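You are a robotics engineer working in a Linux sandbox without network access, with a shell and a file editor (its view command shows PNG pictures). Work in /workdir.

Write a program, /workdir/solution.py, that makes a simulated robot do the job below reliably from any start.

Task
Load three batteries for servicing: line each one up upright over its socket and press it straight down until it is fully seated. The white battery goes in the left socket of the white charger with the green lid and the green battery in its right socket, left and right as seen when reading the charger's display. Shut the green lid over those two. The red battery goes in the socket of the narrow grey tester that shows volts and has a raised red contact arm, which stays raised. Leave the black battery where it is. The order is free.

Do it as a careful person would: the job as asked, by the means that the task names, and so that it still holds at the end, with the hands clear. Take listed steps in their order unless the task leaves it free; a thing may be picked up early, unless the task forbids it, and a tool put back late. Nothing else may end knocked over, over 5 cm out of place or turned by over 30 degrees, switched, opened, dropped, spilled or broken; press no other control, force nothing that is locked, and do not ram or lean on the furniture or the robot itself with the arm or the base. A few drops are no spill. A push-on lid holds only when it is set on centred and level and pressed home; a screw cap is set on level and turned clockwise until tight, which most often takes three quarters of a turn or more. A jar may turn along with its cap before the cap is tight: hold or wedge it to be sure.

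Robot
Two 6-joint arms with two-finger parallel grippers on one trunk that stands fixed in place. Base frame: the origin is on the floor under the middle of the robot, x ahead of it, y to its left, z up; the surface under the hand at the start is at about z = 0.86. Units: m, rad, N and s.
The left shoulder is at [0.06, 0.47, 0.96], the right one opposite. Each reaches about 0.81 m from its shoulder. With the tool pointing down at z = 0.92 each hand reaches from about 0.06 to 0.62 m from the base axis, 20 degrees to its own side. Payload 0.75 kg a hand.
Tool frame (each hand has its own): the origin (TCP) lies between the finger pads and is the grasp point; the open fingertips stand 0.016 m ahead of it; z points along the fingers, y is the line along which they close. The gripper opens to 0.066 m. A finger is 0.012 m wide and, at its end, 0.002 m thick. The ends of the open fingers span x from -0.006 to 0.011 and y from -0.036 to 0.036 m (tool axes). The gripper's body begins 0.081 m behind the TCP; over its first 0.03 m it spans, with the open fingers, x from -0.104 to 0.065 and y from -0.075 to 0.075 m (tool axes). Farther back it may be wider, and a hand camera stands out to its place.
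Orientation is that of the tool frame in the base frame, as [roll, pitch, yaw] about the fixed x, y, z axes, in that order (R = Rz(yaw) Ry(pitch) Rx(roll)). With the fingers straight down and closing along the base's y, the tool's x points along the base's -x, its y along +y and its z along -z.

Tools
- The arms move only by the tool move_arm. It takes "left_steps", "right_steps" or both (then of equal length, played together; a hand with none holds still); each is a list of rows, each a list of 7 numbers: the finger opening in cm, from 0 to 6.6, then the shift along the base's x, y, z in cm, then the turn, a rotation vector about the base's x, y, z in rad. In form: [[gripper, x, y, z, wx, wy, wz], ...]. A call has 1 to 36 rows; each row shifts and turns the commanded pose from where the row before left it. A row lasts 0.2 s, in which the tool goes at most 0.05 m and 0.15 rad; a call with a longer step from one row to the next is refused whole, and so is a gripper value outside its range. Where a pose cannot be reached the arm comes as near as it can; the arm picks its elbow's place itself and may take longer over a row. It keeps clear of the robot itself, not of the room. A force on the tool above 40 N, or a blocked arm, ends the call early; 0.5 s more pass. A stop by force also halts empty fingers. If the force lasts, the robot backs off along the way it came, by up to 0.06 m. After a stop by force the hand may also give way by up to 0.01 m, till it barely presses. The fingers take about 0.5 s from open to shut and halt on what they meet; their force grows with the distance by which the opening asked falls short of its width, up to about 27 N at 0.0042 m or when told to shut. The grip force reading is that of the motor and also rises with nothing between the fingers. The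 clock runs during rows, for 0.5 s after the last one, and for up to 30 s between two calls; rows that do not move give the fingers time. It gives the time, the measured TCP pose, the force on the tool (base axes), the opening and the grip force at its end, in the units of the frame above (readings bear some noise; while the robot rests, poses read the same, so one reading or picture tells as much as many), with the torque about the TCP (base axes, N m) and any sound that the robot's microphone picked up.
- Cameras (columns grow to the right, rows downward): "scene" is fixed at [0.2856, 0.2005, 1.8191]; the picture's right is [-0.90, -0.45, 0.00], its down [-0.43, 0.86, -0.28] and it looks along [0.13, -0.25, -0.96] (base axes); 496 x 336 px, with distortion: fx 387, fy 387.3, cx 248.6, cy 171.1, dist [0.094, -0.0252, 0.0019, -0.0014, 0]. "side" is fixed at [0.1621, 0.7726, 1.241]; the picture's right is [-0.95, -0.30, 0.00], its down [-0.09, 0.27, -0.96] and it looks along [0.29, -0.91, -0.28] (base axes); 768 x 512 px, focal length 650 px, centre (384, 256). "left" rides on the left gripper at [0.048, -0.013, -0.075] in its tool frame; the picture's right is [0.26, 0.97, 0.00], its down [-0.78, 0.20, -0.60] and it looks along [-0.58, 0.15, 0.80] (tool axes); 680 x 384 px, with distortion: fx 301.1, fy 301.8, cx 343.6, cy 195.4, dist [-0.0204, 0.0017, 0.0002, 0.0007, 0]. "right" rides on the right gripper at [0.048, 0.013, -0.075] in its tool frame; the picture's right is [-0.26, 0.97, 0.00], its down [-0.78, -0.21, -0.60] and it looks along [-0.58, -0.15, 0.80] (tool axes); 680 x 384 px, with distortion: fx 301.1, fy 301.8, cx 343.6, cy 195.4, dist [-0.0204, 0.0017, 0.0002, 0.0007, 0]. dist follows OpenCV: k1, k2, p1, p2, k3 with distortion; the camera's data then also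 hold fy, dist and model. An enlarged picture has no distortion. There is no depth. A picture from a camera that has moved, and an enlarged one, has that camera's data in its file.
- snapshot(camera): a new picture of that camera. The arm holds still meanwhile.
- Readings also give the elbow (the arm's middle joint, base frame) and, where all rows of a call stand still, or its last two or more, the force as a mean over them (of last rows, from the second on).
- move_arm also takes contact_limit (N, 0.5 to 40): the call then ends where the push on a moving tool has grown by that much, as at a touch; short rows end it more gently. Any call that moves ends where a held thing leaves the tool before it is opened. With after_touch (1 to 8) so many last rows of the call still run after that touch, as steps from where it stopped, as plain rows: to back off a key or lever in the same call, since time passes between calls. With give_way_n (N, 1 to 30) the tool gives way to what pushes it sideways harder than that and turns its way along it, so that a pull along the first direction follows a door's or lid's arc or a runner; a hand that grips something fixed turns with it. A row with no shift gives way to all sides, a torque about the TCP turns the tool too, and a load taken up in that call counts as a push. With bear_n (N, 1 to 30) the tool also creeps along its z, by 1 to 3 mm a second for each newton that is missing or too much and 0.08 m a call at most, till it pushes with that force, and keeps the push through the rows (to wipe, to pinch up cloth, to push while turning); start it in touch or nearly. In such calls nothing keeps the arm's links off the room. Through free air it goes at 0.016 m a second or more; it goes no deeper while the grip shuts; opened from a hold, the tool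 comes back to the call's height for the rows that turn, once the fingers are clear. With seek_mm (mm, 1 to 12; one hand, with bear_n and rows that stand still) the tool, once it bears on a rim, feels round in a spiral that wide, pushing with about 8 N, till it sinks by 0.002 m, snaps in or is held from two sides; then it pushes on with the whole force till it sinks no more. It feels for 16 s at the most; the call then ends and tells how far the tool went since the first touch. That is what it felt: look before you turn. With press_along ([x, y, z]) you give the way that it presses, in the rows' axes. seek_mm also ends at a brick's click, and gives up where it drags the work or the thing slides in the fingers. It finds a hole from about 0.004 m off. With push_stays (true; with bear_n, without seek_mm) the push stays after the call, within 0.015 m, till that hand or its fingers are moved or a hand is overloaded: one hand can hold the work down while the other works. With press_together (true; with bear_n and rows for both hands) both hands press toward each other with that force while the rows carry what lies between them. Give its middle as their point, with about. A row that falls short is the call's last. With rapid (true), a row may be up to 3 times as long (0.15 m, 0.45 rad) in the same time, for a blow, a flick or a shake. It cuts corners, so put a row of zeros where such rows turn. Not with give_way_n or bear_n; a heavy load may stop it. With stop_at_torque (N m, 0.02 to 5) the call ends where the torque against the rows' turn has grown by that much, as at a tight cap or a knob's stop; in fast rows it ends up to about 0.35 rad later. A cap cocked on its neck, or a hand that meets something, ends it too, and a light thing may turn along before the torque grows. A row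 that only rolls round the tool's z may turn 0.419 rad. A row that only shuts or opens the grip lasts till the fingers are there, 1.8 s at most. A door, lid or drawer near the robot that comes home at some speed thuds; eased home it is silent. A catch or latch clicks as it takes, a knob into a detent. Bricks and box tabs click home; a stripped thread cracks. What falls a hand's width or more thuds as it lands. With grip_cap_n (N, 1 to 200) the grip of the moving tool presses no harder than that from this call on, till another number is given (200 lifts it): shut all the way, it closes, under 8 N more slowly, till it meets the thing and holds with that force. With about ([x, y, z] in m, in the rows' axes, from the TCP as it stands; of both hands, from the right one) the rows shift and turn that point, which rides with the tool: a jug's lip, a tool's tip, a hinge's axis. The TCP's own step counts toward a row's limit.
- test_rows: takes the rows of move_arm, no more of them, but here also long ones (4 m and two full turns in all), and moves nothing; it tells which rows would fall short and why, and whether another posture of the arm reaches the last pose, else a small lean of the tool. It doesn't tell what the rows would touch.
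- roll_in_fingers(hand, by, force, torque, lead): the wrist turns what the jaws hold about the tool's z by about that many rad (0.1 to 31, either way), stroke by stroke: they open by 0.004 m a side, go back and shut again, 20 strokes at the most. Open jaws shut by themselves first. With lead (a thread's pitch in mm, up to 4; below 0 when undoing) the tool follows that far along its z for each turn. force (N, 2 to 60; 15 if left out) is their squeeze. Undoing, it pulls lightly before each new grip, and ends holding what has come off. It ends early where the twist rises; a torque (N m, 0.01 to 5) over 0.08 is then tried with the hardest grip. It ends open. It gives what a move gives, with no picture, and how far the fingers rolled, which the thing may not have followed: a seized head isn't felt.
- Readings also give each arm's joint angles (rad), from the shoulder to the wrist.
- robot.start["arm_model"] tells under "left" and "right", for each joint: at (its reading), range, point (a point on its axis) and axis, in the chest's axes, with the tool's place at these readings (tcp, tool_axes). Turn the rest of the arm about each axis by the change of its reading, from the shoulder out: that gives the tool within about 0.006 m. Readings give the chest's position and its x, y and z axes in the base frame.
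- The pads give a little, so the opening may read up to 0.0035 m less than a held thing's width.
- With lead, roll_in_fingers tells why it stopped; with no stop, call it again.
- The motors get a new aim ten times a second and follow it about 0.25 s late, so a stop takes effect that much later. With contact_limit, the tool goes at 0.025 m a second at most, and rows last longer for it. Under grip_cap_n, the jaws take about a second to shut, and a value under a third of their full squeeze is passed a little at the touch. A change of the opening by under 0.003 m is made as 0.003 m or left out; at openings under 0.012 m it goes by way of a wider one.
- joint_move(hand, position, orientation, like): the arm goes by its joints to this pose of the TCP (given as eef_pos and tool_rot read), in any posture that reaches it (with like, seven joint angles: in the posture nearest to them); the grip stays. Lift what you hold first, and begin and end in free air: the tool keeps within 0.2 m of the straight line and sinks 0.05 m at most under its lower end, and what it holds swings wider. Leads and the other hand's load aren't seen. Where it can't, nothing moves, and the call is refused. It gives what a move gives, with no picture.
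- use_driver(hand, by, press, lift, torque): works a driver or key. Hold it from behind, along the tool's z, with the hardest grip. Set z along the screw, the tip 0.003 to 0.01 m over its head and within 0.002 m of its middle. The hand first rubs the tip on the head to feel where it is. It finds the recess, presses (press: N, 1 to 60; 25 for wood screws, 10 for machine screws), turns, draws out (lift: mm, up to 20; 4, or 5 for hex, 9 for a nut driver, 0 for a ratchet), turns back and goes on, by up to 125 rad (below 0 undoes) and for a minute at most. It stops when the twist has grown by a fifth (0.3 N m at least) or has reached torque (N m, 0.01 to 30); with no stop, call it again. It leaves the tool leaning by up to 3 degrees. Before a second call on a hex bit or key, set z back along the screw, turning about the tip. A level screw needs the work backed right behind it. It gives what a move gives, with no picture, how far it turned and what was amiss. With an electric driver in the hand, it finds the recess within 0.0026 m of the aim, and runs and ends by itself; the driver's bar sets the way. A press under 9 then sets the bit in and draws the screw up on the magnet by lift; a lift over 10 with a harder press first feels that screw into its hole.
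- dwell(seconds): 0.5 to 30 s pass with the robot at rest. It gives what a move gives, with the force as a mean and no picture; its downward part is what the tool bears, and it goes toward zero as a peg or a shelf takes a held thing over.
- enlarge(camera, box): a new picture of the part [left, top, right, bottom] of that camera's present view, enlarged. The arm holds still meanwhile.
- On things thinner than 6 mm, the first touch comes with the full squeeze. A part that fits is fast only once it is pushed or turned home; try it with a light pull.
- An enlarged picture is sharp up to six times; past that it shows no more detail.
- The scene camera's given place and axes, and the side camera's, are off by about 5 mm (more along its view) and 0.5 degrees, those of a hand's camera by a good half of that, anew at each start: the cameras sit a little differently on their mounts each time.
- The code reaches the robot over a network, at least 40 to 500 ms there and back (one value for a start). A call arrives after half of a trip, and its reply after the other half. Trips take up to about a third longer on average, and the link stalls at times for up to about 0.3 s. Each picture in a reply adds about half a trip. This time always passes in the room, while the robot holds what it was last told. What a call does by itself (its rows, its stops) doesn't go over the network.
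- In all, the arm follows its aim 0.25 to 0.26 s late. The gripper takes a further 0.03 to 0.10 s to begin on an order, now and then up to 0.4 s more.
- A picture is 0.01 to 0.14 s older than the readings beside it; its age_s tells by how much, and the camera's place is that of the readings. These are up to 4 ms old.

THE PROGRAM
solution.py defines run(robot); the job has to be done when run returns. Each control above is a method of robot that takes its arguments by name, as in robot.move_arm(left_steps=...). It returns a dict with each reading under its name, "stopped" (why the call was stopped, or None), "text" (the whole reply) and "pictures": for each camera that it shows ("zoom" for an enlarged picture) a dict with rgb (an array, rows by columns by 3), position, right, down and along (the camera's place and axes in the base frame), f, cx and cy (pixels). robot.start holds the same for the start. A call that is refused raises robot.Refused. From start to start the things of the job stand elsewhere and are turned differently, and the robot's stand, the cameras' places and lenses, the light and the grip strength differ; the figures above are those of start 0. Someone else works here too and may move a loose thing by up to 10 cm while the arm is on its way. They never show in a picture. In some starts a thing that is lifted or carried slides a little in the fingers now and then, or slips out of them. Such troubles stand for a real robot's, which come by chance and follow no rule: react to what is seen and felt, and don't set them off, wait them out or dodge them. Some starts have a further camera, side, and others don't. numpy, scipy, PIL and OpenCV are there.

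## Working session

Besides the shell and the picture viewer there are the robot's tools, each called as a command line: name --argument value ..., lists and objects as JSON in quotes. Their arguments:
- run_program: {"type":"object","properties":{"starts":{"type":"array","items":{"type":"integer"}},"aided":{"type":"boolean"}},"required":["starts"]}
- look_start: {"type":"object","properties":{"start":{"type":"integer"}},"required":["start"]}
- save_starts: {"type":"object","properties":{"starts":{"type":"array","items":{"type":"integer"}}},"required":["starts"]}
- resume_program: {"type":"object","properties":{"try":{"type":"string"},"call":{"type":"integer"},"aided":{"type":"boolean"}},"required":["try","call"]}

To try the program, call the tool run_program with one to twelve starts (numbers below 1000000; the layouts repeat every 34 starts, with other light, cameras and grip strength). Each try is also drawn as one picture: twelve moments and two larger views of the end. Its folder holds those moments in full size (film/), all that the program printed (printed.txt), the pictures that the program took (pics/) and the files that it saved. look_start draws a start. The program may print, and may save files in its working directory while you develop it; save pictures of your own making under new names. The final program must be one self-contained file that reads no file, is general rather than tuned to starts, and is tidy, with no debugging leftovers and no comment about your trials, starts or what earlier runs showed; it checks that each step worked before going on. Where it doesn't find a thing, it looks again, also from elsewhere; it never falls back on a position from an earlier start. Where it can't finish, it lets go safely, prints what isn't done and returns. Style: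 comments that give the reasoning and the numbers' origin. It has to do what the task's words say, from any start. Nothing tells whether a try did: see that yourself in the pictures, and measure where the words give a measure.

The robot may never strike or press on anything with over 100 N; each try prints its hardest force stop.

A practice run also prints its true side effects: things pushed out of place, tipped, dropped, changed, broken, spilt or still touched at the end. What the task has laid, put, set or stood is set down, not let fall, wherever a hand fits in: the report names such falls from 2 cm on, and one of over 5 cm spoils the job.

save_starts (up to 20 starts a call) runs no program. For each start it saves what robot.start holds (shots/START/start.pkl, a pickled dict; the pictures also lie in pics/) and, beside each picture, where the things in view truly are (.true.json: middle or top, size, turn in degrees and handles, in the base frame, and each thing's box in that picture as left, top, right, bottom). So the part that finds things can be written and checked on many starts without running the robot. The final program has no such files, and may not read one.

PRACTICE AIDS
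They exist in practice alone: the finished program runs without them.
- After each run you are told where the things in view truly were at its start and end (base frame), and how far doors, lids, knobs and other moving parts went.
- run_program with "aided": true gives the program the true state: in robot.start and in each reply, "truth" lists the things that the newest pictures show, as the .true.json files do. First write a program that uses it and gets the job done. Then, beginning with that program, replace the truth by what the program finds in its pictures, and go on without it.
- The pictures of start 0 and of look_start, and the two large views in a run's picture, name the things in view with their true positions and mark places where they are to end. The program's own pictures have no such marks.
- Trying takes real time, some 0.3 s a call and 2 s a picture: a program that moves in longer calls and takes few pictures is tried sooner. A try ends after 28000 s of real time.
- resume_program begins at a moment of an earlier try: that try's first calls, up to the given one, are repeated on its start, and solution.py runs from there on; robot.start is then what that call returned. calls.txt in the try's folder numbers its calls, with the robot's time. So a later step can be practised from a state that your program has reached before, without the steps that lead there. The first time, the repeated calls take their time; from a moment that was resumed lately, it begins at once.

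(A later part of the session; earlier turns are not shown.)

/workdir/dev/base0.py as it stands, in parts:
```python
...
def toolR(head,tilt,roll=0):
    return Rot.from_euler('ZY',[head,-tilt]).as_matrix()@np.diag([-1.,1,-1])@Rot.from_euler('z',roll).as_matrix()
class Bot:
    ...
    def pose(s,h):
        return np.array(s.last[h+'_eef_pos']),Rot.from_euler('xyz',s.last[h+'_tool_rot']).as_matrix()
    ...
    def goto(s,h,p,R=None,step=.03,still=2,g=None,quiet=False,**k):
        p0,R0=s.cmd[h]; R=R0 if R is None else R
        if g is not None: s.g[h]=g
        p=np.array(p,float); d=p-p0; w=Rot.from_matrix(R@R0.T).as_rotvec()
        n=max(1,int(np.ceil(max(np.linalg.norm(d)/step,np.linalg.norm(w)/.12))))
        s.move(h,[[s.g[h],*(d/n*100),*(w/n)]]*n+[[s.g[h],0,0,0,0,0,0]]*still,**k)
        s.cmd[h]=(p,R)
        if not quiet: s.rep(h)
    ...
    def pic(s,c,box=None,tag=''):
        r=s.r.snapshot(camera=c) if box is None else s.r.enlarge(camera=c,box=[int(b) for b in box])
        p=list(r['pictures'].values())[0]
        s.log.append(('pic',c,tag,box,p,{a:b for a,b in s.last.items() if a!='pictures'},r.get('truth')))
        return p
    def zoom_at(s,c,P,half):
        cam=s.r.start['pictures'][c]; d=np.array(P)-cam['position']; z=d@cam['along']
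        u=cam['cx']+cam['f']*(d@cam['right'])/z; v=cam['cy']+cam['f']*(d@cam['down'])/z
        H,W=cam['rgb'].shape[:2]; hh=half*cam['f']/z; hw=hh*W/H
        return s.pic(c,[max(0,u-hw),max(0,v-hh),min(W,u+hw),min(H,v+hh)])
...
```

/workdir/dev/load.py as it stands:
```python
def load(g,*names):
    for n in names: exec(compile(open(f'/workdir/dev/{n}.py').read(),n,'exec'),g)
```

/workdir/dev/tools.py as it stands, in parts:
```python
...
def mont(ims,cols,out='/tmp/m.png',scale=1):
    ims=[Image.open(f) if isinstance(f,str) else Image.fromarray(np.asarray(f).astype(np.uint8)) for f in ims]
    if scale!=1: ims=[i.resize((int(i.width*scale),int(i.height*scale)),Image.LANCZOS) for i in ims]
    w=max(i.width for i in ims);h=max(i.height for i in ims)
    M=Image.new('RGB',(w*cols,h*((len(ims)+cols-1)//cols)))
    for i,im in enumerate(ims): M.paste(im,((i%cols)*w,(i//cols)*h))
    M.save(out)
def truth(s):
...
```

View /tmp/m.png

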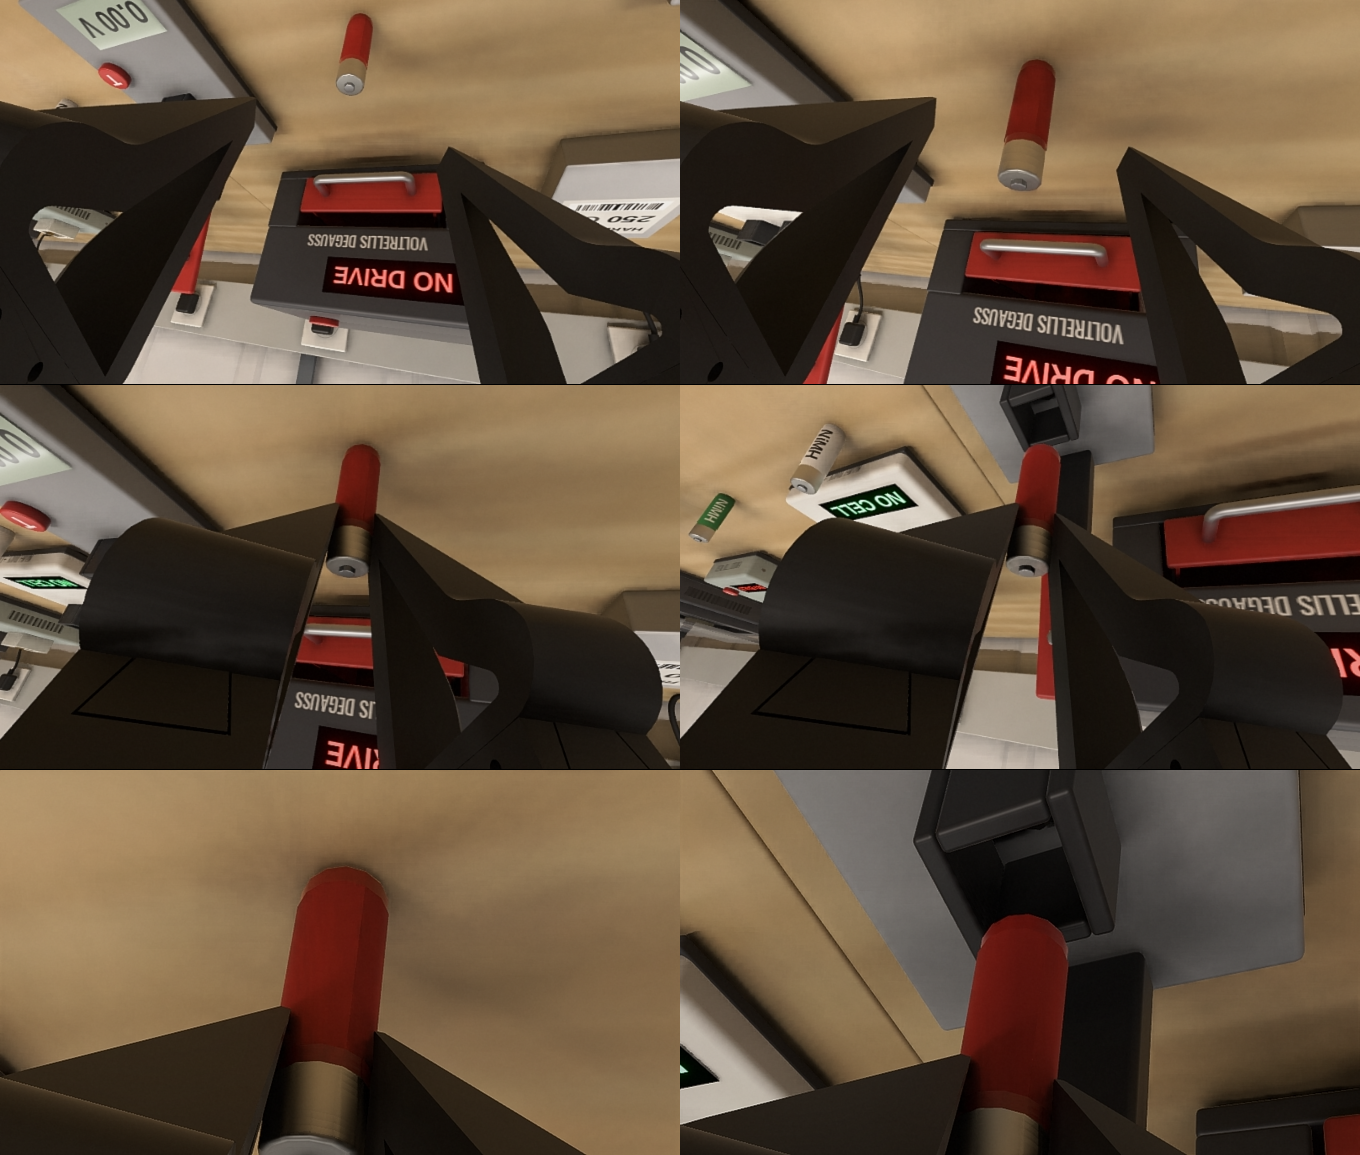

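```bash
cd /workdir; cat runs/006_start0/calls.txt | cut -c1-150; sed -n '60,200p' solution.py; python3 - <<'E'
import pickle
L=pickle.load(open('runs/006_start0/log.pkl','rb'))
for e in L[::-1]:
    if e[0]=='pic':
        print(e[1],e[6]); print(e[5]['text'] if 'text' in e[5] else e[5].keys()); break
E
cat shots/0/pics/000_scene.true.json | head -c 2500
```

```text
1 3.2 s move_arm
2 6.3 s move_arm
3 6.9 s enlarge
4 7.5 s enlarge
5 8.0 s enlarge
6 8.7 s enlarge
7 9.3 s enlarge
8 13.3 s move_arm
9 13.7 s snapshot
10 14.4 s enlarge
11 16.9 s move_arm
12 17.4 s snapshot
13 18.0 s enlarge
14 20.8 s move_arm
15 23.8 s move_arm
16 26.5 s move_arm
17 26.9 s snapshot
18 27.6 s enlarge
19 30.1 s move_arm
20 30.5 s snapshot
21 32.5 s move_arm
22 32.9 s snapshot
23 34.6 s move_arm
24 35.0 s snapshot
25 35.6 s enlarge
26 38.5 s move_arm
27 39.0 s snapshot
28 39.6 s enlarge
29 40.2 s enlarge
30 42.4 s move_arm
31 42.7 s snapshot
32 44.9 s move_arm
33 45.3 s snapshot
34 47.4 s move_arm
35 47.8 s snapshot
36 49.6 s move_arm
37 50.0 s snapshot
38 50.7 s enlarge
39 51.3 s enlarge
40 51.9 s enlarge
    return np.array([q1,q2,q3,np.arctan2(M[1,2],M[0,2]),np.arccos(np.clip(M[2,2],-1,1)),np.arctan2(M[2,1],-M[2,0])])
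def run(robot):
    b=Bot(robot); D=np.radians
    b.goto('right',[.2,-.4,1.15]); b.goto('left',[.2,.35,1.15])
    b.zoom_at('scene',[.56,0,.92],.085)
    b.zoom_at('scene',[.46,.17,.92],.085)
    b.zoom_at('side',[.57,0,.935],.095)
    b.zoom_at('side',[.46,.17,.935],.095)
    b.zoom_at('side',[.449,.305,.885],.04)
    b.goto('right',[.40,-.12,1.06],toolR(D(35),D(10)))
    b.pic('right'); b.pic('right',[200,60,480,220])
    b.goto('right',[.42,-.09,.99],toolR(D(35),D(40)))
    b.pic('right'); b.pic('right',[200,0,480,160])
    b.goto('right',[.3,-.2,1.1]);b.goto('right',[.2,-.4,1.15])
    b.goto('left',[.36,.25,1.06],toolR(D(-35),D(10)))
    b.pic('left'); b.pic('left',[200,60,480,220])
    # pick red
    R=toolR(D(-30),D(30)); P=np.array([.449,.305,.905])
    b.goto('left',P-.06*R[:,2]+[0,0,.02],R); b.pic('left')
    b.goto('left',P-.02*R[:,2]); b.pic('left')
    b.goto('left',P); b.pic('left');  b.zoom_at('side',P,.05)
    b.goto('left',P,g=0,still=6); b.pic('left');  b.zoom_at('side',P,.05)
    b.pic('left',[220,20,500,180])
    b.goto('left',P+[0,0,.06]); b.pic('left')
    W=np.array([.47,.17,.927]); R=toolR(D(-36),D(30))
    b.goto('left',[.43,.22,.98],R); b.pic('left')
    b.goto('left',W+[0,0,.045],R); b.pic('left')
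    b.goto('left',W+[0,0,.03],R); b.pic('left'); b.pic('left',[220,0,500,160]); b.zoom_at('side',W,.05); b.zoom_at('scene',W,.05)
    b.save()
scene None
time_s: 49.6
left_eef_pos: [0.4696, 0.1728, 0.9618]
left_tool_rot: [-3.123, 0.529, 2.515]
left_contact_force: [2.1, -1.1, 6.5]
left_mean force: [2.49, -1.22, 6.68]
left_torque: [0.25, 0.3, -0.03]
left_finger_gap: 0.0122
left_gripper_force: 27.4
left_joint angles: [0.62, 0.223, 0.0, 1.705, 0.035, 0.686, -0.035]
left_elbow: [0.161, 0.3982, 1.2391]
right_eef_pos: [0.2009, -0.4012, 1.1551]
right_tool_rot: [3.112, 0.696, -2.541]
right_contact_force: [1.3, -0.1, 0.6]
right_mean force: [2.4, 0.56, 0.55]
right_torque: [0.02, -0.03, -0.05]
right_finger_gap: 0.066
right_gripper_force: 0.0
right_joint angles: [-0.215, -1.025, 0.0, 2.105, 0.508, 1.564, -0.7]
right_elbow: [-0.1601, -0.422, 1.1669]
left joints allow a turn about the tool's z of: [2.967, -2.967]
chest position: [-0.0002, -0.0002, 0.9601]
chest axes: [[1.0, 0.0, 0.0], [0.0, 1.0, 0.0], [0.0, 0.0, 1.0]]
{"time_s": 0.0, "things": [{"name": "rechargeable battery", "centre": [0.463, 0.021, 0.885], "size": [0.014, 0.013, 0.05], "yaw": -122.0, "tilt": 0, "foot_top_z": [0.86, 0.91], "box": [210, 184, 217, 194]}, {"name": "battery charger first well", "top": [0.57, 0.03, 0.882], "size": [0.018, 0.018], "yaw": -90.0}, {"name": "rechargeable battery", "centre": [0.478, -0.166, 0.885], "size": [0.014, 0.013, 0.05], "yaw": -158.0, "tilt": 0, "foot_top_z": [0.86, 0.91], "box": [239, 117, 245, 130]}, {"name": "battery charger second well", "top": [0.57, -0.03, 0.882], "size": [0.018, 0.018], "yaw": -90.0}, {"name": "battery charger lid", "centre": [0.619, 0.0, 0.97], "handles": [[0.626, 0.0, 1.008]], "moves": "turns", "axis": [0.0, 1.0, 0.0], "pivot": [0.612, 0.0, 0.936], "now": 100.2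, "shut_open": [0.0, 105.0], "box": [138, 119, 171, 167]}, {"name": "alkaline battery", "centre": [0.449, 0.305, 0.885], "size": [0.014, 0.013, 0.05], "yaw": 50.0, "tilt": 0, "foot_top_z": [0.86, 0.91], "box": [153, 298, 164, 306]}, {"name": "battery tester well", "top": [0.47, 0.17, 0.882], "size": [0.018, 0.018], "yaw": -90.0}, {"name": "light bulb", "centre": [0.408, -0.24, 0.917], "size": [0.058, 0.055, 0.105], "yaw": 90.0, "tilt": 0, "foot_top_z": [0.865, 0.97], "box": [268, 92, 291, 118]}, {"name": "alkaline battery", "centre": [0.34, -0.02, 0.885], "size": [0.014, 0.013, 0.05], "yaw": 90.0, "tilt": 0, "foot_top_z": [0.86, 0.91], "box": [262, 191, 269, 200]}, {"name": "battery tester test button", "centre": [0.432, 0.142, 0.885], "handles": [[0.432, 0.142, 0.888]], "moves": "slides", "axis": [0.0, 0.0, -1.0], "now": -0.0, "shut_open": [0.0, 0.003], "box": [197, 235, 205, 243]}, {"name": "battery tester contact lid", "centre": [0.518, 0.17, 0.97], "handles": [[0.523, 0.17, 1.001]], "moves": "turns", "axis": [0.0, 1.0, 0.0], "pivot": [0.512, 0.17, 0.939], "now": 100.1, "shut_open": [0.0, 105.0], "box": [145, 220, 164, 236]}, {"name": "battery tester", "centre": [0.45, 0.17, 0.898], "size": [0.085, 0.14, 0.076], "yaw": -90.0, "tilt": 0, "foot_top_z": [0.86, 0.936], "box": [154, 218, 224, 278]}, {"name": "light bulb", "centre": [0.408, -0.335, 0.917], "size": [0.058, 0.055, 0.105], "yaw": 90.0, "tilt": 0, "foot_top_z": [0.865, 0.97], "box": [284, 59, 307, 77]}, {"name": "bulb stand", "centre": [0.408, -0.335, 0.871], "size": [0.28, 0.07, 0.022], "yaw": -90.0, "tilt": 0, "foot_top_z": [0.86, 0.882], "box": [259, 45, 325, 135]}, {"name": "light bulb", "centre": [0.408, -0.43, 0.917], "siz
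```

```bash
cd /workdir; cat > dev/x1.py <<'E'
def run(robot):
    b=Bot(robot); h='left'; b.g[h]=0
    def tr():
        r=robot.snapshot(camera='left'); T=r['truth']; T=T['things'] if isinstance(T,dict) else T
        p,_=b.pose(h)
        bt=min([t for t in T if 'battery' in t['name'] and 'size' in t and t['size'][-1]==.05],key=lambda t:np.linalg.norm(np.array(t['centre'])-p))
        print('  bat',bt['centre'],bt['tilt'],bt['foot_top_z'],'tcp',p,'F',b.last[h+'_contact_force'],'gap',b.last[h+'_finger_gap'],'cmdz',round(b.cmd[h][0][2],4))
        return np.array(bt['centre'])
    W=np.array([.47,.17])
    c=tr()
    for k in range(2):
        b.goto(h,b.cmd[h][0]+np.r_[W-c[:2],0],quiet=True); c=tr()
    for k in range(14):
        d=np.r_[(W-c[:2])*(c[2]>.93),-.005]
        b.goto(h,b.cmd[h][0]+d,quiet=True); c=tr()
        if k in(5,9,13): b.zoom_at('side',[.47,.17,.92],.05)
        if b.last['stopped']: break
    b.goto(h,b.cmd[h][0]+[0,0,.02],quiet=True); c=tr()
    b.goto(h,b.cmd[h][0],g=3,still=4,quiet=True); c=tr()
    b.goto(h,b.cmd[h][0]+[0,0,.05],quiet=True); c=tr()
    b.zoom_at('side',[.47,.17,.92],.05); b.zoom_at('scene',[.47,.17,.9],.06)
E
cat dev/base0.py dev/kin.py dev/x1.py > solution.py
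```

```text
(no output)
```

resume_program --try "006_start0" --call 37 --aided true

```text
start 0: the program crashed; ended at 68 s after 17 calls; force stops 0; side effects: cell is still touched; picture: runs/007_start0/film.png
truly, at the start (base frame, m): rechargeable battery middle [0.463, 0.021, 0.885], turned -122.0 degrees; battery charger first well top [0.57, 0.03, 0.882], turned -90.0 degrees; rechargeable battery middle [0.478, -0.166, 0.885], turned -158.0 degrees; battery charger second well top [0.57, -0.03, 0.882], turned -90.0 degrees; battery charger lid middle [0.619, 0.0, 0.97], turned to 100.2 degrees (shut 0.0, open 105.0); alkaline battery middle [0.449, 0.305, 0.885], turned 50.0 degrees; battery tester well top [0.47, 0.17, 0.882], turned -90.0 degrees; light bulb middle [0.408, -0.24, 0.917], turned 90.0 degrees; alkaline battery middle [0.34, -0.02, 0.885], turned 90.0 degrees; battery tester test button middle [0.432, 0.142, 0.885], slid to -0.0 (shut 0.0, open 0.003); battery tester contact lid middle [0.518, 0.17, 0.97], turned to 100.1 degrees (shut 0.0, open 105.0); battery tester middle [0.45, 0.17, 0.898], turned -90.0 degrees; light bulb middle [0.408, -0.335, 0.917], turned 90.0 degrees; bulb stand middle [0.408, -0.335, 0.871], turned -90.0 degrees; light bulb middle [0.408, -0.43, 0.917], turned 90.0 degrees; battery charger middle [0.55, 0.0, 0.896], turned -90.0 degrees
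truly, at the end (base frame, m): rechargeable battery middle [0.463, 0.021, 0.885], turned -122.0 degrees; battery charger first well top [0.57, 0.03, 0.882], turned -90.0 degrees; rechargeable battery middle [0.478, -0.166, 0.885], turned -158.0 degrees; battery charger second well top [0.57, -0.03, 0.882], turned -90.0 degrees; battery charger lid middle [0.619, 0.0, 0.97], turned to 100.2 degrees (shut 0.0, open 105.0); alkaline battery middle [0.469, 0.17, 0.909], turned 38.0 degrees; battery tester well top [0.47, 0.17, 0.882], turned -90.0 degrees; battery tester middle [0.45, 0.17, 0.898], turned -90.0 degrees; battery tester test button middle [0.432, 0.142, 0.885], slid to -0.0 (shut 0.0, open 0.003); battery tester contact lid middle [0.518, 0.17, 0.97], turned to 100.1 degrees (shut 0.0, open 105.0); battery charger middle [0.55, 0.0, 0.896], turned -90.0 degrees; drive eraser start button middle [0.653, 0.23, 1.003], slid to -0.0 (shut 0.0, open 0.003); drive eraser drawer middle [0.65, 0.28, 0.888], slid to 0.0 (shut 0.0, open 0.17); alkaline battery middle [0.34, -0.02, 0.885], turned 90.0 degrees; drive eraser middle [0.693, 0.28, 0.93], turned -90.0 degrees; light bulb middle [0.408, -0.43, 0.917], turned 90.0 degrees
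truly, parts that move: battery charger lid turns from 0 (shut) to 105 (open) degrees: 100.2 at the start, 100.2 to 100.2 on the way, 100.2 at the end; battery tester test button slides from 0 (shut) to 3 (open) mm: -0 at the start, -0 to -0 on the way, -0 at the end; battery tester contact lid turns from 0 (shut) to 105 (open) degrees: 100.1 at the start, 100.1 to 100.1 on the way, 100.1 at the end; bulb tester test button slides from 0 (shut) to 3 (open) mm: -0 at the start, -0 to -0 on the way, -0 at the end; drive eraser start button slides from 0 (shut) to 3 (open) mm: -0 at the start, -0 to -0 on the way, -0 at the end; drive eraser drawer slides from 0 (shut) to 170 (open) mm: 0 at the start, 0 to 0 on the way, 0 at the end
  bat [0.474, 0.171, 0.938] 1 [0.913, 0.963] tcp [0.4694 0.1731 0.9617] F [2.3, -1.9, 6.5] gap 0.0122 cmdz 0.9617
  bat [0.471, 0.17, 0.935] 1 [0.91, 0.96] tcp [0.4661 0.1718 0.9584] F [5.3, -3.2, 6.3] gap 0.0122 cmdz 0.9617
  bat [0.47, 0.17, 0.934] 1 [0.909, 0.959] tcp [0.4653 0.1718 0.9574] F [6.3, -3.7, 3.8] gap 0.0122 cmdz 0.9617
  bat [0.47, 0.17, 0.932] 1 [0.907, 0.957] tcp [0.4654 0.1718 0.9554] F [4.4, -2.6, 7.0] gap 0.0122 cmdz 0.9567
  bat [0.47, 0.17, 0.929] 1 [0.904, 0.954] tcp [0.4652 0.1715 0.9529] F [2.3, -1.4, 6.2] gap 0.0122 cmdz 0.9517
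  bat [0.47, 0.17, 0.925] 1 [0.9, 0.95] tcp [0.4655 0.1717 0.9483] F [2.6, -1.3, 6.8] gap 0.0122 cmdz 0.9467
  bat [0.47, 0.17, 0.919] 1 [0.894, 0.944] tcp [0.4652 0.1718 0.9428] F [2.2, -1.6, 7.0] gap 0.0122 cmdz 0.9417
  bat [0.469, 0.17, 0.915] 1 [0.889, 0.94] tcp [0.4647 0.1718 0.9381] F [1.9, -1.0, 5.9] gap 0.0122 cmdz 0.9367
  bat [0.469, 0.17, 0.909] 1 [0.884, 0.934] tcp [0.4647 0.1717 0.9327] F [3.8, -1.3, 7.1] gap 0.0122 cmdz 0.9317
Traceback (most recent call last):
  File "solution.py", line 76, in run
    if k in(5,9,13): b.zoom_at('side',[.47,.17,.92],.05)
                     ~~~~~~~~~^^^^^^^^^^^^^^^^^^^^^^^^^^
  File "solution.py", line 35, in zoom_at
    cam=s.r.start['pictures'][c]; d=np.array(P)-cam['position']; z=d@cam['along']
        ~~~~~~~~~~~~~~~~~~~~~^^^
KeyError: 'side'
```

```bash
cd /workdir; python3 - <<'E'
s=open('dev/base0.py').read()
s=s.replace("cam=s.r.start['pictures'][c];","s.cams=getattr(s,'cams',{}); cam=s.cams[c]=s.cams.get(c) or s.r.start['pictures'].get(c) or s.r.snapshot(camera=c)['pictures'][c];")
open('dev/base0.py','w').write(s)
E
cat dev/base0.py dev/kin.py dev/x1.py > solution.py
```

```text
(no output)
```

resume_program --try "006_start0" --call 37 --aided true

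```text
start 0: the program ran to its end; ended at 97 s after 46 calls; force stops 0; side effects: none; picture: runs/008_start0/film.png
truly, at the start (base frame, m): rechargeable battery middle [0.463, 0.021, 0.885], turned -122.0 degrees; battery charger first well top [0.57, 0.03, 0.882], turned -90.0 degrees; rechargeable battery middle [0.478, -0.166, 0.885], turned -158.0 degrees; battery charger second well top [0.57, -0.03, 0.882], turned -90.0 degrees; battery charger lid middle [0.619, 0.0, 0.97], turned to 100.2 degrees (shut 0.0, open 105.0); alkaline battery middle [0.449, 0.305, 0.885], turned 50.0 degrees; battery tester well top [0.47, 0.17, 0.882], turned -90.0 degrees; light bulb middle [0.408, -0.24, 0.917], turned 90.0 degrees; alkaline battery middle [0.34, -0.02, 0.885], turned 90.0 degrees; battery tester test button middle [0.432, 0.142, 0.885], slid to -0.0 (shut 0.0, open 0.003); battery tester contact lid middle [0.518, 0.17, 0.97], turned to 100.1 degrees (shut 0.0, open 105.0); battery tester middle [0.45, 0.17, 0.898], turned -90.0 degrees; light bulb middle [0.408, -0.335, 0.917], turned 90.0 degrees; bulb stand middle [0.408, -0.335, 0.871], turned -90.0 degrees; light bulb middle [0.408, -0.43, 0.917], turned 90.0 degrees; battery charger middle [0.55, 0.0, 0.896], turned -90.0 degrees
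truly, at the end (base frame, m): rechargeable battery middle [0.463, 0.021, 0.885], turned -122.0 degrees; battery charger first well top [0.57, 0.03, 0.882], turned -90.0 degrees; rechargeable battery middle [0.478, -0.166, 0.885], turned -158.0 degrees; battery charger second well top [0.57, -0.03, 0.882], turned -90.0 degrees; battery charger lid middle [0.619, 0.0, 0.97], turned to 100.2 degrees (shut 0.0, open 105.0); alkaline battery middle [0.471, 0.168, 0.907], turned 37.0 degrees; battery tester well top [0.471, 0.17, 0.882], turned -90.0 degrees; battery tester middle [0.451, 0.17, 0.898], turned -90.0 degrees; battery tester contact lid middle [0.519, 0.169, 0.97], turned to 101.0 degrees (shut 0.0, open 105.0); battery tester test button middle [0.433, 0.142, 0.885], slid to -0.0 (shut 0.0, open 0.003); battery charger middle [0.55, 0.0, 0.896], turned -90.0 degrees; drive eraser start button middle [0.653, 0.23, 1.003], slid to -0.0 (shut 0.0, open 0.003); drive eraser drawer middle [0.65, 0.28, 0.888], slid to 0.0 (shut 0.0, open 0.17); alkaline battery middle [0.34, -0.02, 0.885], turned 90.0 degrees; drive eraser middle [0.693, 0.28, 0.93], turned -90.0 degrees; light bulb middle [0.408, -0.43, 0.917], turned 90.0 degrees
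truly, parts that move: battery charger lid turns from 0 (shut) to 105 (open) degrees: 100.2 at the start, 100.2 to 100.2 on the way, 100.2 at the end; battery tester test button slides from 0 (shut) to 3 (open) mm: -0 at the start, -0 to -0 on the way, -0 at the end; battery tester contact lid turns from 0 (shut) to 105 (open) degrees: 100.1 at the start, 100.1 to 101 on the way, 101 at the end; drive eraser start button slides from 0 (shut) to 3 (open) mm: -0 at the start, -0 to -0 on the way, -0 at the end; drive eraser drawer slides from 0 (shut) to 170 (open) mm: 0 at the start, 0 to 0 on the way, 0 at the end
  bat [0.474, 0.171, 0.938] 1 [0.913, 0.963] tcp [0.4696 0.1729 0.9618] F [2.2, -0.5, 6.5] gap 0.0122 cmdz 0.9618
  bat [0.47, 0.17, 0.935] 1 [0.91, 0.96] tcp [0.4661 0.1718 0.9581] F [5.9, -2.8, 5.1] gap 0.0122 cmdz 0.9618
  bat [0.47, 0.17, 0.934] 1 [0.909, 0.959] tcp [0.4655 0.1721 0.9573] F [4.0, -1.7, 4.8] gap 0.0122 cmdz 0.9618
  bat [0.471, 0.17, 0.933] 1 [0.908, 0.958] tcp [0.4663 0.1713 0.9569] F [3.8, -1.1, 6.4] gap 0.0122 cmdz 0.9568
  bat [0.47, 0.17, 0.928] 1 [0.903, 0.953] tcp [0.465  0.1721 0.9519] F [3.4, -2.0, 5.9] gap 0.0122 cmdz 0.9518
  bat [0.47, 0.17, 0.924] 1 [0.899, 0.949] tcp [0.4652 0.1716 0.9478] F [2.7, -1.7, 6.9] gap 0.0122 cmdz 0.9468
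  bat [0.47, 0.17, 0.919] 1 [0.894, 0.944] tcp [0.4649 0.172  0.9423] F [2.9, -1.5, 7.7] gap 0.0122 cmdz 0.9418
  bat [0.469, 0.17, 0.914] 1 [0.889, 0.939] tcp [0.4645 0.1721 0.9377] F [3.1, -0.5, 6.9] gap 0.0122 cmdz 0.9368
  bat [0.469, 0.17, 0.909] 1 [0.884, 0.934] tcp [0.4649 0.1717 0.9329] F [4.0, -2.1, 6.2] gap 0.0122 cmdz 0.9318
  bat [0.47, 0.17, 0.907] 1 [0.882, 0.932] tcp [0.4651 0.1713 0.9305] F [1.5, -1.2, 8.5] gap 0.0122 cmdz 0.9268
  bat [0.471, 0.169, 0.907] 1 [0.882, 0.932] tcp [0.4662 0.1706 0.93  ] F [1.1, -3.0, 12.9] gap 0.0122 cmdz 0.9218
  bat [0.472, 0.168, 0.907] 1 [0.882, 0.932] tcp [0.4676 0.1697 0.9298] F [2.4, -2.6, 17.0] gap 0.0122 cmdz 0.9168
  bat [0.472, 0.167, 0.907] 1 [0.882, 0.932] tcp [0.4681 0.1693 0.9296] F [1.0, -0.6, 22.2] gap 0.0122 cmdz 0.9118
  bat [0.473, 0.167, 0.907] 2 [0.882, 0.932] tcp [0.4684 0.1688 0.9292] F [-0.6, 0.8, 25.0] gap 0.0122 cmdz 0.9068
  bat [0.473, 0.167, 0.907] 2 [0.882, 0.932] tcp [0.469  0.1685 0.9281] F [-2.8, 2.3, 27.7] gap 0.0122 cmdz 0.9018
  bat [0.473, 0.167, 0.907] 2 [0.882, 0.932] tcp [0.4696 0.1683 0.9275] F [-6.4, 6.2, 29.2] gap 0.0122 cmdz 0.8968
  bat [0.473, 0.167, 0.907] 3 [0.882, 0.932] tcp [0.4697 0.1678 0.9268] F [-7.4, 6.0, 32.1] gap 0.0122 cmdz 0.8918
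  bat [0.471, 0.168, 0.907] 2 [0.882, 0.932] tcp [0.468  0.1689 0.9268] F [-6.7, 5.4, 9.6] gap 0.0122 cmdz 0.9118
  !! None [('left hand out of reach, approached as far as the arm can', "row 1 (row 1: the arm can't take that pose from this posture; short by 0.0 m and 0.07 rad)")]
  bat [0.471, 0.168, 0.907] 0 [0.882, 0.932] tcp [0.4675 0.1692 0.9268] F [-1.8, 1.7, -2.2] gap 0.0303 cmdz 0.9118
  bat [0.471, 0.168, 0.907] 0 [0.882, 0.932] tcp [0.4601 0.1737 0.9403] F [3.1, -0.9, -8.0] gap 0.0303 cmdz 0.9618
```

```bash
cd /workdir; ls runs/008_start0/pics | grep png | tr '\n' ' '; python3 - <<'E'
import sys; sys.path.insert(0,'dev')
from load import load; load(globals(),'p_head','p_geom','tools')
z=sorted(glob.glob('runs/008_start0/pics/*zoom.png'));l=sorted(glob.glob('runs/008_start0/pics/*left.png'))
mont(z[-5:]+[l[-1]],2,scale=.85)
E
```

```text
046_left.png 047_left.png 049_left.png 051_left.png 054_left.png 056_left.png 059_left.png 061_left.png 063_left.png 066_left.png 067_side.png 068_zoom.png 070_left.png 073_left.png 075_left.png 077_left.png 078_zoom.png 081_left.png 083_left.png 086_left.png 088_left.png 089_zoom.png 091_left.png 094_left.png 096_left.png 098_zoom.png 099_scene.png 100_zoom.png 
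```

View /tmp/m.png

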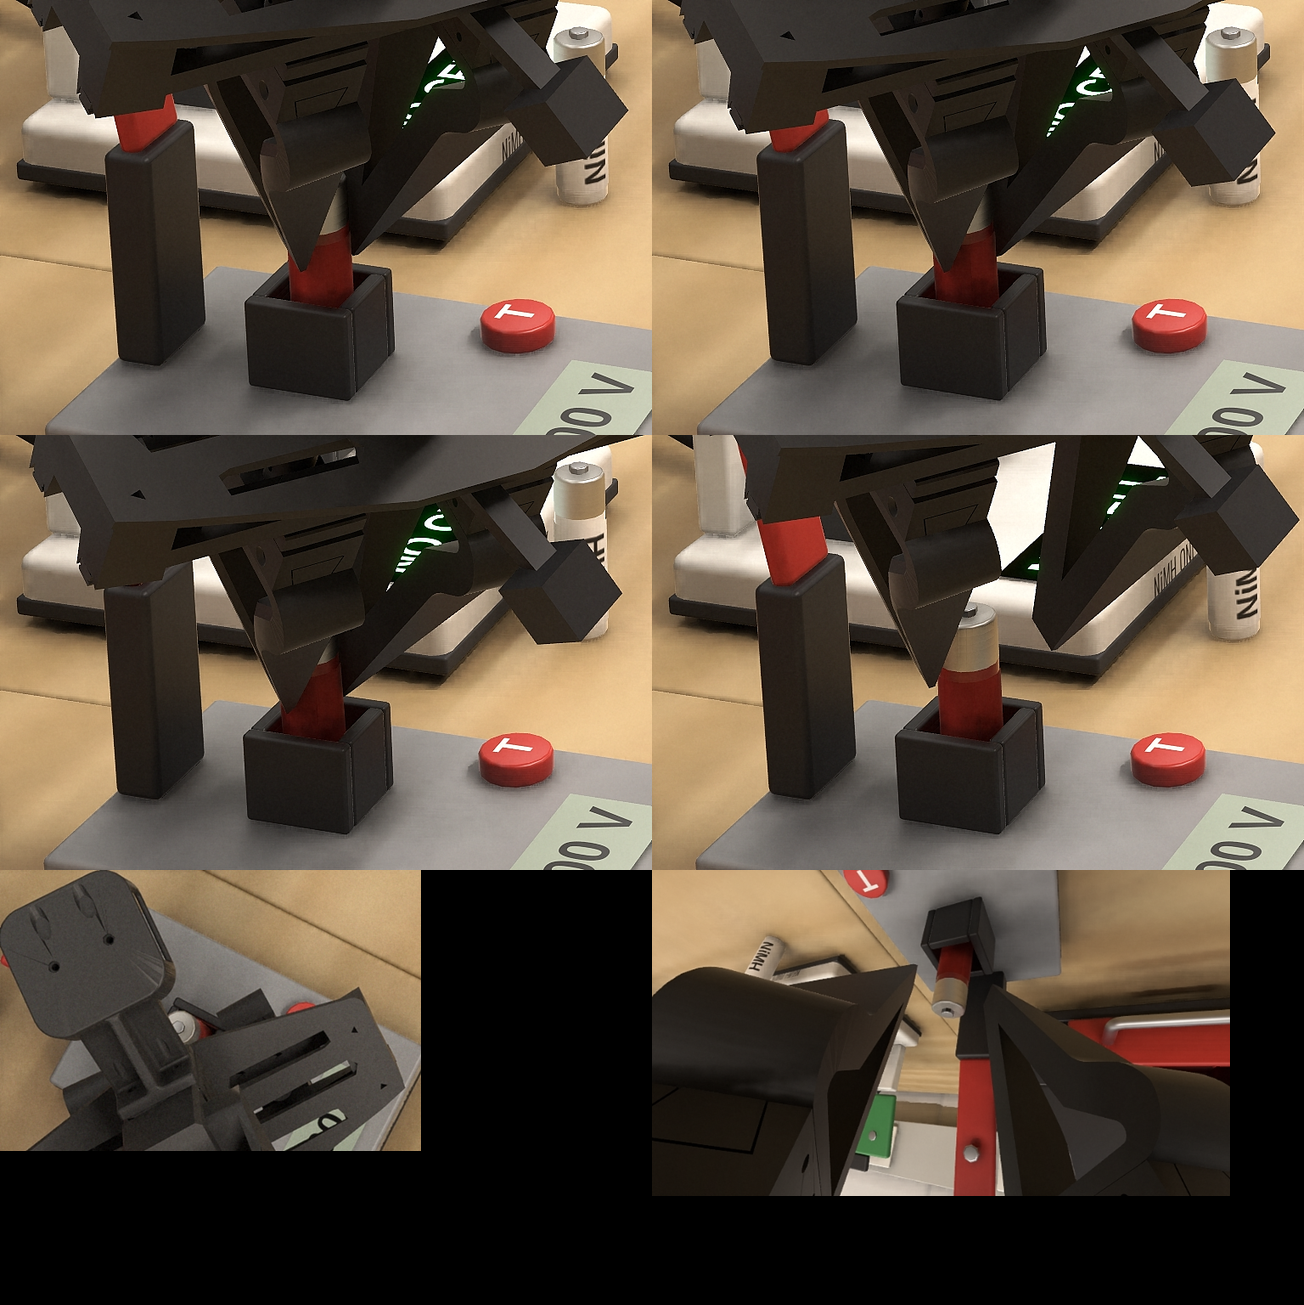

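```bash
cd /workdir
python3 - <<'E'
import sys; sys.path.insert(0,'dev')
from load import load; load(globals(),'p_head','p_geom','tools')
for s in range(34):
    t=truth(s); c=t['charger']; d=pickle.load(open(f'shots/{s}/start.pkl','rb'))
    print(s,c[:2].round(3),*[(t[k]-c)[:2].round(3) for k in('white','green','red')],'side' in d['pictures'],d['chest position'])
print([k for k in d]); print(d['arm_model']['right'])
E
```

```text
0 [0.55 0.  ] [-0.087  0.021] [-0.072 -0.166] [-0.101  0.305] True [-0.0002, -0.0002, 0.9601]
1 [0.55 0.  ] [-0.112  0.026] [-0.162 -0.128] [-0.081  0.338] True [-0.0, 0.0001, 0.9598]
2 [ 0.55 -0.1 ] [-0.166  0.078] [-0.101 -0.068] [-0.088  0.367] True [0.0, 0.0, 0.96]
3 [ 0.55 -0.05] [-0.089  0.079] [-0.066 -0.12 ] [-0.096  0.283] True [-0.0, 0.0002, 0.96]
4 [ 0.55 -0.15] [-0.16   0.019] [-0.177 -0.108] [-0.191  0.24 ] True [0.0002, -0.0001, 0.96]
5 [0.55 0.  ] [-0.093  0.023] [-0.172 -0.053] [-0.05   0.254] True [-0.0, -0.0, 0.9599]
6 [ 0.55 -0.15] [-0.178  0.056] [-0.179 -0.069] [-0.064  0.376] True [-0.0002, -0.0, 0.96]
7 [ 0.55 -0.05] [-0.111  0.021] [-0.086 -0.187] [-0.118  0.267] True [-0.0001, -0.0001, 0.96]
8 [ 0.55 -0.1 ] [-0.098  0.047] [-0.144 -0.15 ] [-0.171  0.241] True [-0.0001, -0.0, 0.9599]
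9 [ 0.55 -0.05] [-0.185  0.07 ] [-0.096 -0.061] [-0.175  0.382] True [-0.0, 0.0, 0.9601]
10 [ 0.55 -0.05] [-0.192  0.029] [-0.139 -0.17 ] [-0.189  0.299] True [-0.0001, -0.0001, 0.9599]
11 [ 0.6  -0.15] [-0.105  0.054] [-0.099 -0.164] [-0.085  0.242] True [-0.0, 0.0, 0.9601]
12 [ 0.55 -0.05] [-0.184  0.087] [-0.113 -0.097] [-0.068  0.267] True [0.0, -0.0001, 0.9598]
13 [ 0.6  -0.15] [-0.092  0.019] [-0.138 -0.146] [-0.105  0.326] True [-0.0002, -0.0001, 0.96]
14 [ 0.55 -0.1 ] [-0.085  0.096] [-0.186 -0.05 ] [-0.079  0.284] True [-0.0001, 0.0001, 0.9597]
15 [ 0.55 -0.15] [-0.186  0.07 ] [-0.112 -0.073] [-0.067  0.376] True [-0.0, -0.0001, 0.9602]
16 [0.55 0.  ] [-0.143  0.019] [-0.173 -0.053] [-0.172  0.247] True [0.0, -0.0, 0.96]
17 [ 0.55 -0.1 ] [-0.133  0.076] [-0.172 -0.043] [-0.128  0.327] True [0.0001, -0.0001, 0.9601]
18 [ 0.55 -0.05] [-0.127  0.096] [-0.052 -0.132] [-0.086  0.344] True [0.0001, 0.0, 0.9601]
19 [ 0.55 -0.05] [-0.186  0.042] [-0.169 -0.077] [-0.176  0.362] True [-0.0001, 0.0, 0.9599]
20 [ 0.55 -0.05] [-0.138  0.072] [-0.123 -0.131] [-0.115  0.283] True [-0.0, 0.0001, 0.96]
21 [ 0.55 -0.1 ] [-0.133  0.016] [-0.156 -0.055] [-0.062  0.322] True [-0.0001, -0.0001, 0.9599]
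22 [ 0.55 -0.15] [-0.175  0.053] [-0.1   -0.113] [-0.177  0.252] True [0.0, 0.0001, 0.9597]
23 [ 0.55 -0.15] [-0.181  0.073] [-0.111 -0.112] [-0.085  0.354] True [-0.0001, -0.0002, 0.96]
24 [ 0.55 -0.15] [-0.105  0.038] [-0.191 -0.124] [-0.137  0.349] True [-0.0, 0.0001, 0.96]
25 [ 0.55 -0.1 ] [-0.19   0.035] [-0.062 -0.101] [-0.139  0.282] True [-0.0, -0.0001, 0.96]
26 [ 0.55 -0.15] [-0.189  0.04 ] [-0.184 -0.073] [-0.177  0.351] True [0.0001, 0.0, 0.9599]
27 [ 0.55 -0.15] [-0.124  0.04 ] [-0.119 -0.139] [-0.081  0.282] True [-0.0001, 0.0, 0.9599]
28 [ 0.6 -0.1] [-0.13   0.063] [-0.115 -0.064] [-0.168  0.391] True [-0.0001, -0.0, 0.9599]
29 [ 0.55 -0.1 ] [-0.135  0.023] [-0.077 -0.18 ] [-0.194  0.227] True [-0.0001, -0.0001, 0.96]
30 [ 0.55 -0.2 ] [-0.085  0.107] [-0.077 -0.11 ] [-0.128  0.36 ] True [0.0, -0.0, 0.9601]
31 [ 0.55 -0.1 ] [-0.169  0.033] [-0.093 -0.095] [-0.056  0.34 ] True [-0.0, 0.0001, 0.96]
32 [ 0.55 -0.1 ] [-0.158  0.035] [-0.071 -0.116] [-0.099  0.297] True [-0.0001, 0.0001, 0.9599]
33 [ 0.55 -0.1 ] [-0.091  0.067] [-0.096 -0.118] [-0.095  0.33 ] True [0.0, -0.0001, 0.96]
['stopped', 'text', 'time_s', 'left_eef_pos', 'left_tool_rot', 'left_contact_force', 'left_torque', 'left_finger_gap', 'left_gripper_force', 'left_joint angles', 'left_elbow', 'right_eef_pos', 'right_tool_rot', 'right_contact_force', 'right_torque', 'right_finger_gap', 'right_gripper_force', 'right_joint angles', 'right_elbow', 'chest position', 'chest axes', 'pictures', 'arm_model']
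{'at': [1.04371, 0.19303, 0.0, 1.13726, -0.00262, 1.82177, 1.04231], 'range': [[-3.05433, 3.05433], [-1.81514, 1.22173], [0.0, 0.0], [0.03491, 3.10669], [-3.05433, 3.05433], [-1.8326, 2.19911], [-3.05433, 3.05433]], 'point': [[0.06, -0.47, -0.048], [0.06, -0.47, 0.0], [0.06, -0.47, 0.0], [0.1184, -0.3697, 0.283], [0.2161, -0.2019, 0.3306], [0.265, -0.1179, 0.3544], [0.2646, -0.119, 0.2497]], 'axis': [[0.0, 0.0, 1.0], [-0.8642, 0.5031, 0.0], [0.0, 0.0, 0.0], [-0.8642, 0.5031, 0.0], [0.4886, 0.8394, 0.2381], [-0.8639, 0.5036, -0.0025], [-0.0031, -0.0104, -0.9999]], 'slides': [False, False, False, False, False, False, False], 'tcp': [0.2644, -0.12, 0.1547], 'tool_axes': [[-1.0, 0.0002, 0.0023], [0.0001, 0.9999, -0.0104], [-0.0023, -0.0104, -0.9999]]}
```

```bash
cd /workdir; cat > dev/x2.py <<'E'
def run(robot):
    b=Bot(robot); h='right'; D=np.radians
    b.goto('left',[.2,.35,1.15]); b.g[h]=0
    piv=np.array([.612,-.015,.936]); R=toolR(D(42),D(55))
    def tcp(a,r,n):
        a=D(a); return piv+r*np.array([-np.cos(a),0,np.sin(a)])+n*np.array([np.sin(a),0,np.cos(a)])-R@[.004,0,.016]
    def lid():
        T=b.last.get('truth'); T=T['things'] if isinstance(T,dict) else T
        return [t['now'] for t in T or [] if t['name']=='battery charger lid']
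    b.goto(h,[.45,-.14,1.10],R); b.pic(h)
    b.goto(h,tcp(100,.11,.022)); b.pic(h)
    b.goto(h,tcp(100,.066,.022),step=.01); b.pic(h); b.zoom_at('side',[.6,0,.98],.08)
    for a,n in[(100,.012),(100,.004),(90,.004),(80,.004),(70,.004),(60,.004),(50,.004),(40,.004),(30,.004),(20,.004),(10,.004),(0,.004),(0,-.004),(0,-.012)]:
        b.goto(h,tcp(a,.066,n),step=.006,quiet=True); p,_=b.pose(h)
        if a in(80,50,20,0) and n==.004: b.zoom_at('side',[.6,0,.98],.08)
        print(a,n,lid(),np.round((p-b.cmd[h][0])*1000,1),b.last[h+'_contact_force'],[v for k,v in b.last.items() if 'sound' in k or 'hear' in k])
    b.pic(h)
    b.goto(h,b.cmd[h][0]+[-.03,-.03,.08]); b.pic(h); b.zoom_at('side',[.6,0,.95],.08);b.zoom_at('scene',[.57,0,.93],.08); print(lid())
E
cat dev/base0.py dev/kin.py dev/x2.py > solution.py
```

```text
(no output)
```

run_program --starts '[0]' --aided true

```text
start 0: the program ran to its end; ended at 45 s after 31 calls; force stops 0; side effects: none; picture: runs/009_start0/film.png
truly, at the start (base frame, m): rechargeable battery middle [0.463, 0.021, 0.885], turned -122.0 degrees; battery charger first well top [0.57, 0.03, 0.882], turned -90.0 degrees; rechargeable battery middle [0.478, -0.166, 0.885], turned -158.0 degrees; battery charger second well top [0.57, -0.03, 0.882], turned -90.0 degrees; battery charger lid middle [0.619, 0.0, 0.97], turned to 100.2 degrees (shut 0.0, open 105.0); alkaline battery middle [0.449, 0.305, 0.885], turned 50.0 degrees; battery tester well top [0.47, 0.17, 0.882], turned -90.0 degrees; light bulb middle [0.408, -0.24, 0.917], turned 90.0 degrees; alkaline battery middle [0.34, -0.02, 0.885], turned 90.0 degrees; battery tester test button middle [0.432, 0.142, 0.885], slid to -0.0 (shut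 0.0, open 0.003); battery tester contact lid middle [0.518, 0.17, 0.97], turned to 100.1 degrees (shut 0.0, open 105.0); battery tester middle [0.45, 0.17, 0.898], turned -90.0 degrees; light bulb middle [0.408, -0.335, 0.917], turned 90.0 degrees; bulb stand middle [0.408, -0.335, 0.871], turned -90.0 degrees; light bulb middle [0.408, -0.43, 0.917], turned 90.0 degrees; battery charger middle [0.55, 0.0, 0.896], turned -90.0 degrees
truly, at the end (base frame, m): rechargeable battery middle [0.463, 0.021, 0.885], turned -122.0 degrees; battery charger first well top [0.572, 0.031, 0.882], turned -90.0 degrees; rechargeable battery middle [0.478, -0.166, 0.885], turned -158.0 degrees; battery charger second well top [0.572, -0.029, 0.882], turned -90.0 degrees; battery charger lid middle [0.579, 0.001, 0.937], turned to -0.0 degrees (shut 0.0, open 105.0); alkaline battery middle [0.449, 0.305, 0.885], turned 50.0 degrees; battery tester well top [0.47, 0.17, 0.882], turned -90.0 degrees; battery charger middle [0.552, 0.001, 0.896], turned -90.0 degrees; alkaline battery middle [0.34, -0.02, 0.885], turned 90.0 degrees; light bulb middle [0.408, -0.24, 0.917], turned 90.0 degrees; battery tester contact lid middle [0.518, 0.17, 0.97], turned to 100.1 degrees (shut 0.0, open 105.0); battery tester test button middle [0.432, 0.142, 0.885], slid to -0.0 (shut 0.0, open 0.003); battery tester middle [0.45, 0.17, 0.898], turned -90.0 degrees; battery charger cord middle [0.757, -0.094, 0.889]; light bulb middle [0.408, -0.335, 0.917], turned 90.0 degrees; bulb tester middle [0.638, -0.32, 0.891], turned -90.0 degrees
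truly, parts that move: battery charger lid turns from 0 (shut) to 105 (open) degrees: 100.2 at the start, 0 to 100.2 on the way, -0 at the end; battery tester test button slides from 0 (shut) to 3 (open) mm: -0 at the start, -0 to -0 on the way, -0 at the end; battery tester contact lid turns from 0 (shut) to 105 (open) degrees: 100.1 at the start, 100.1 to 100.1 on the way, 100.1 at the end; bulb tester test button slides from 0 (shut) to 3 (open) mm: -0 at the start, -0 to -0 on the way, -0 at the end; drive eraser start button slides from 0 (shut) to 3 (open) mm: -0 at the start, -0 to -0 on the way, -0 at the end
left t 3.0 cmd [0.2  0.35 1.15] err mm [ 3.3 -1.6  6.7] deg [-0.3  0.  -0.1] F [6.9, -6.8, 9.2] q [0.703, -0.501, 0.0, 1.716, 0.002, 1.936, 0.703] gap 0.066 0.1
right t 6.3 cmd [ 0.45 -0.14  1.1 ] err mm [ 0.3  0.4 -4.9] deg [-0.3  1.2  1. ] F [9.9, 8.7, 6.0] q [0.677, -0.017, 0.0, 1.749, 0.145, 0.476, -0.164] gap 0.0 20.1
  !! None [('right hand out of reach, approached as far as the arm can', 'row 8 (row 8: the arm is stretched; short by 0.004 m and 0.0 rad)')]
right t 9.6 cmd [ 0.6447 -0.0222  1.053 ] err mm [-6.4 -3.2 -6.2] deg [-0.2  1.3  1.2] F [-16.8, -11.3, -4.1] q [0.625, 0.976, 0.0, 0.304, 0.138, 0.93, -0.148] gap 0.0 19.7
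right t 12.6 cmd [ 0.6371 -0.0222  1.0096] err mm [-2.  -4.1 -3.5] deg [0.8 0.8 0.6] F [27.5, 19.8, 11.1] q [0.628, 0.845, 0.0, 0.703, 0.173, 0.646, -0.19] gap 0.0 19.9
100 0.012 [87.1] [-1.4 -4.1 -4.4] [25.7, 16.9, 10.1] []
  !! None [('heard', 'thud')]
100 0.004 [0.0] [ -3.2  -5.  -14.6] [18.5, 12.2, 4.6] ['thud']
90 0.004 [-0.0] [ -1.8  -4.8 -29. ] [27.4, 20.1, 0.2] []
80 0.004 [-0.0] [ -1.5  -5.1 -28. ] [26.1, 18.6, 1.0] []
70 0.004 [-0.0] [ -1.9  -4.6 -28.4] [24.4, 18.6, 0.4] []
60 0.004 [-0.0] [ -2.3  -4.3 -27.4] [23.0, 17.9, 0.1] []
50 0.004 [-0.0] [ -2.5  -3.2 -26.4] [21.9, 15.7, 0.1] []
40 0.004 [-0.0] [ -3.2  -4.3 -25.6] [20.1, 16.0, -1.8] []
30 0.004 [-0.0] [ -3.9  -4.4 -23.8] [19.5, 16.6, -1.4] []
20 0.004 [-0.0] [ -2.7  -4.8 -13.7] [14.6, 11.2, 1.8] []
10 0.004 [-0.0] [-3.1 -5.1 -8. ] [13.1, 10.3, 3.5] []
0 0.004 [-0.0] [-2.2 -5.6  0.4] [4.5, 4.8, 7.6] []
0 -0.004 [-0.0] [-3.  -5.8  6.4] [3.7, 3.8, 9.2] []
0 -0.012 [-0.0] [-3.3 -6.1  4.1] [4.5, 3.2, 6.6] []
right t 43.1 cmd [ 0.508  -0.0522  1.0165] err mm [ -2.7  -2.5 -18.6] deg [-1.   1.7  0.9] F [15.2, 13.2, -1.6] q [0.749, 0.379, 0.0, 1.529, 0.014, 0.307, -0.007] gap 0.0 20.1
[-0.0]
```

```bash
cd /workdir; ls runs/009_start0/pics | grep png | tr '\n' ' '; python3 - <<'E'
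import sys; sys.path.insert(0,'dev')
from load import load; load(globals(),'p_head','p_geom','tools')
z=sorted(glob.glob('runs/009_start0/pics/*zoom.png'));l=sorted(glob.glob('runs/009_start0/pics/*right.png'))
mont([z[0],z[1],z[-2],z[-1],l[1],l[2],l[3],l[-1]],2,scale=.8)
E
```

```text
000_left.png 000_right.png 000_scene.png 000_side.png 004_right.png 006_right.png 009_right.png 010_zoom.png 016_zoom.png 021_zoom.png 026_zoom.png 030_zoom.png 033_right.png 036_right.png 037_zoom.png 038_zoom.png 
```

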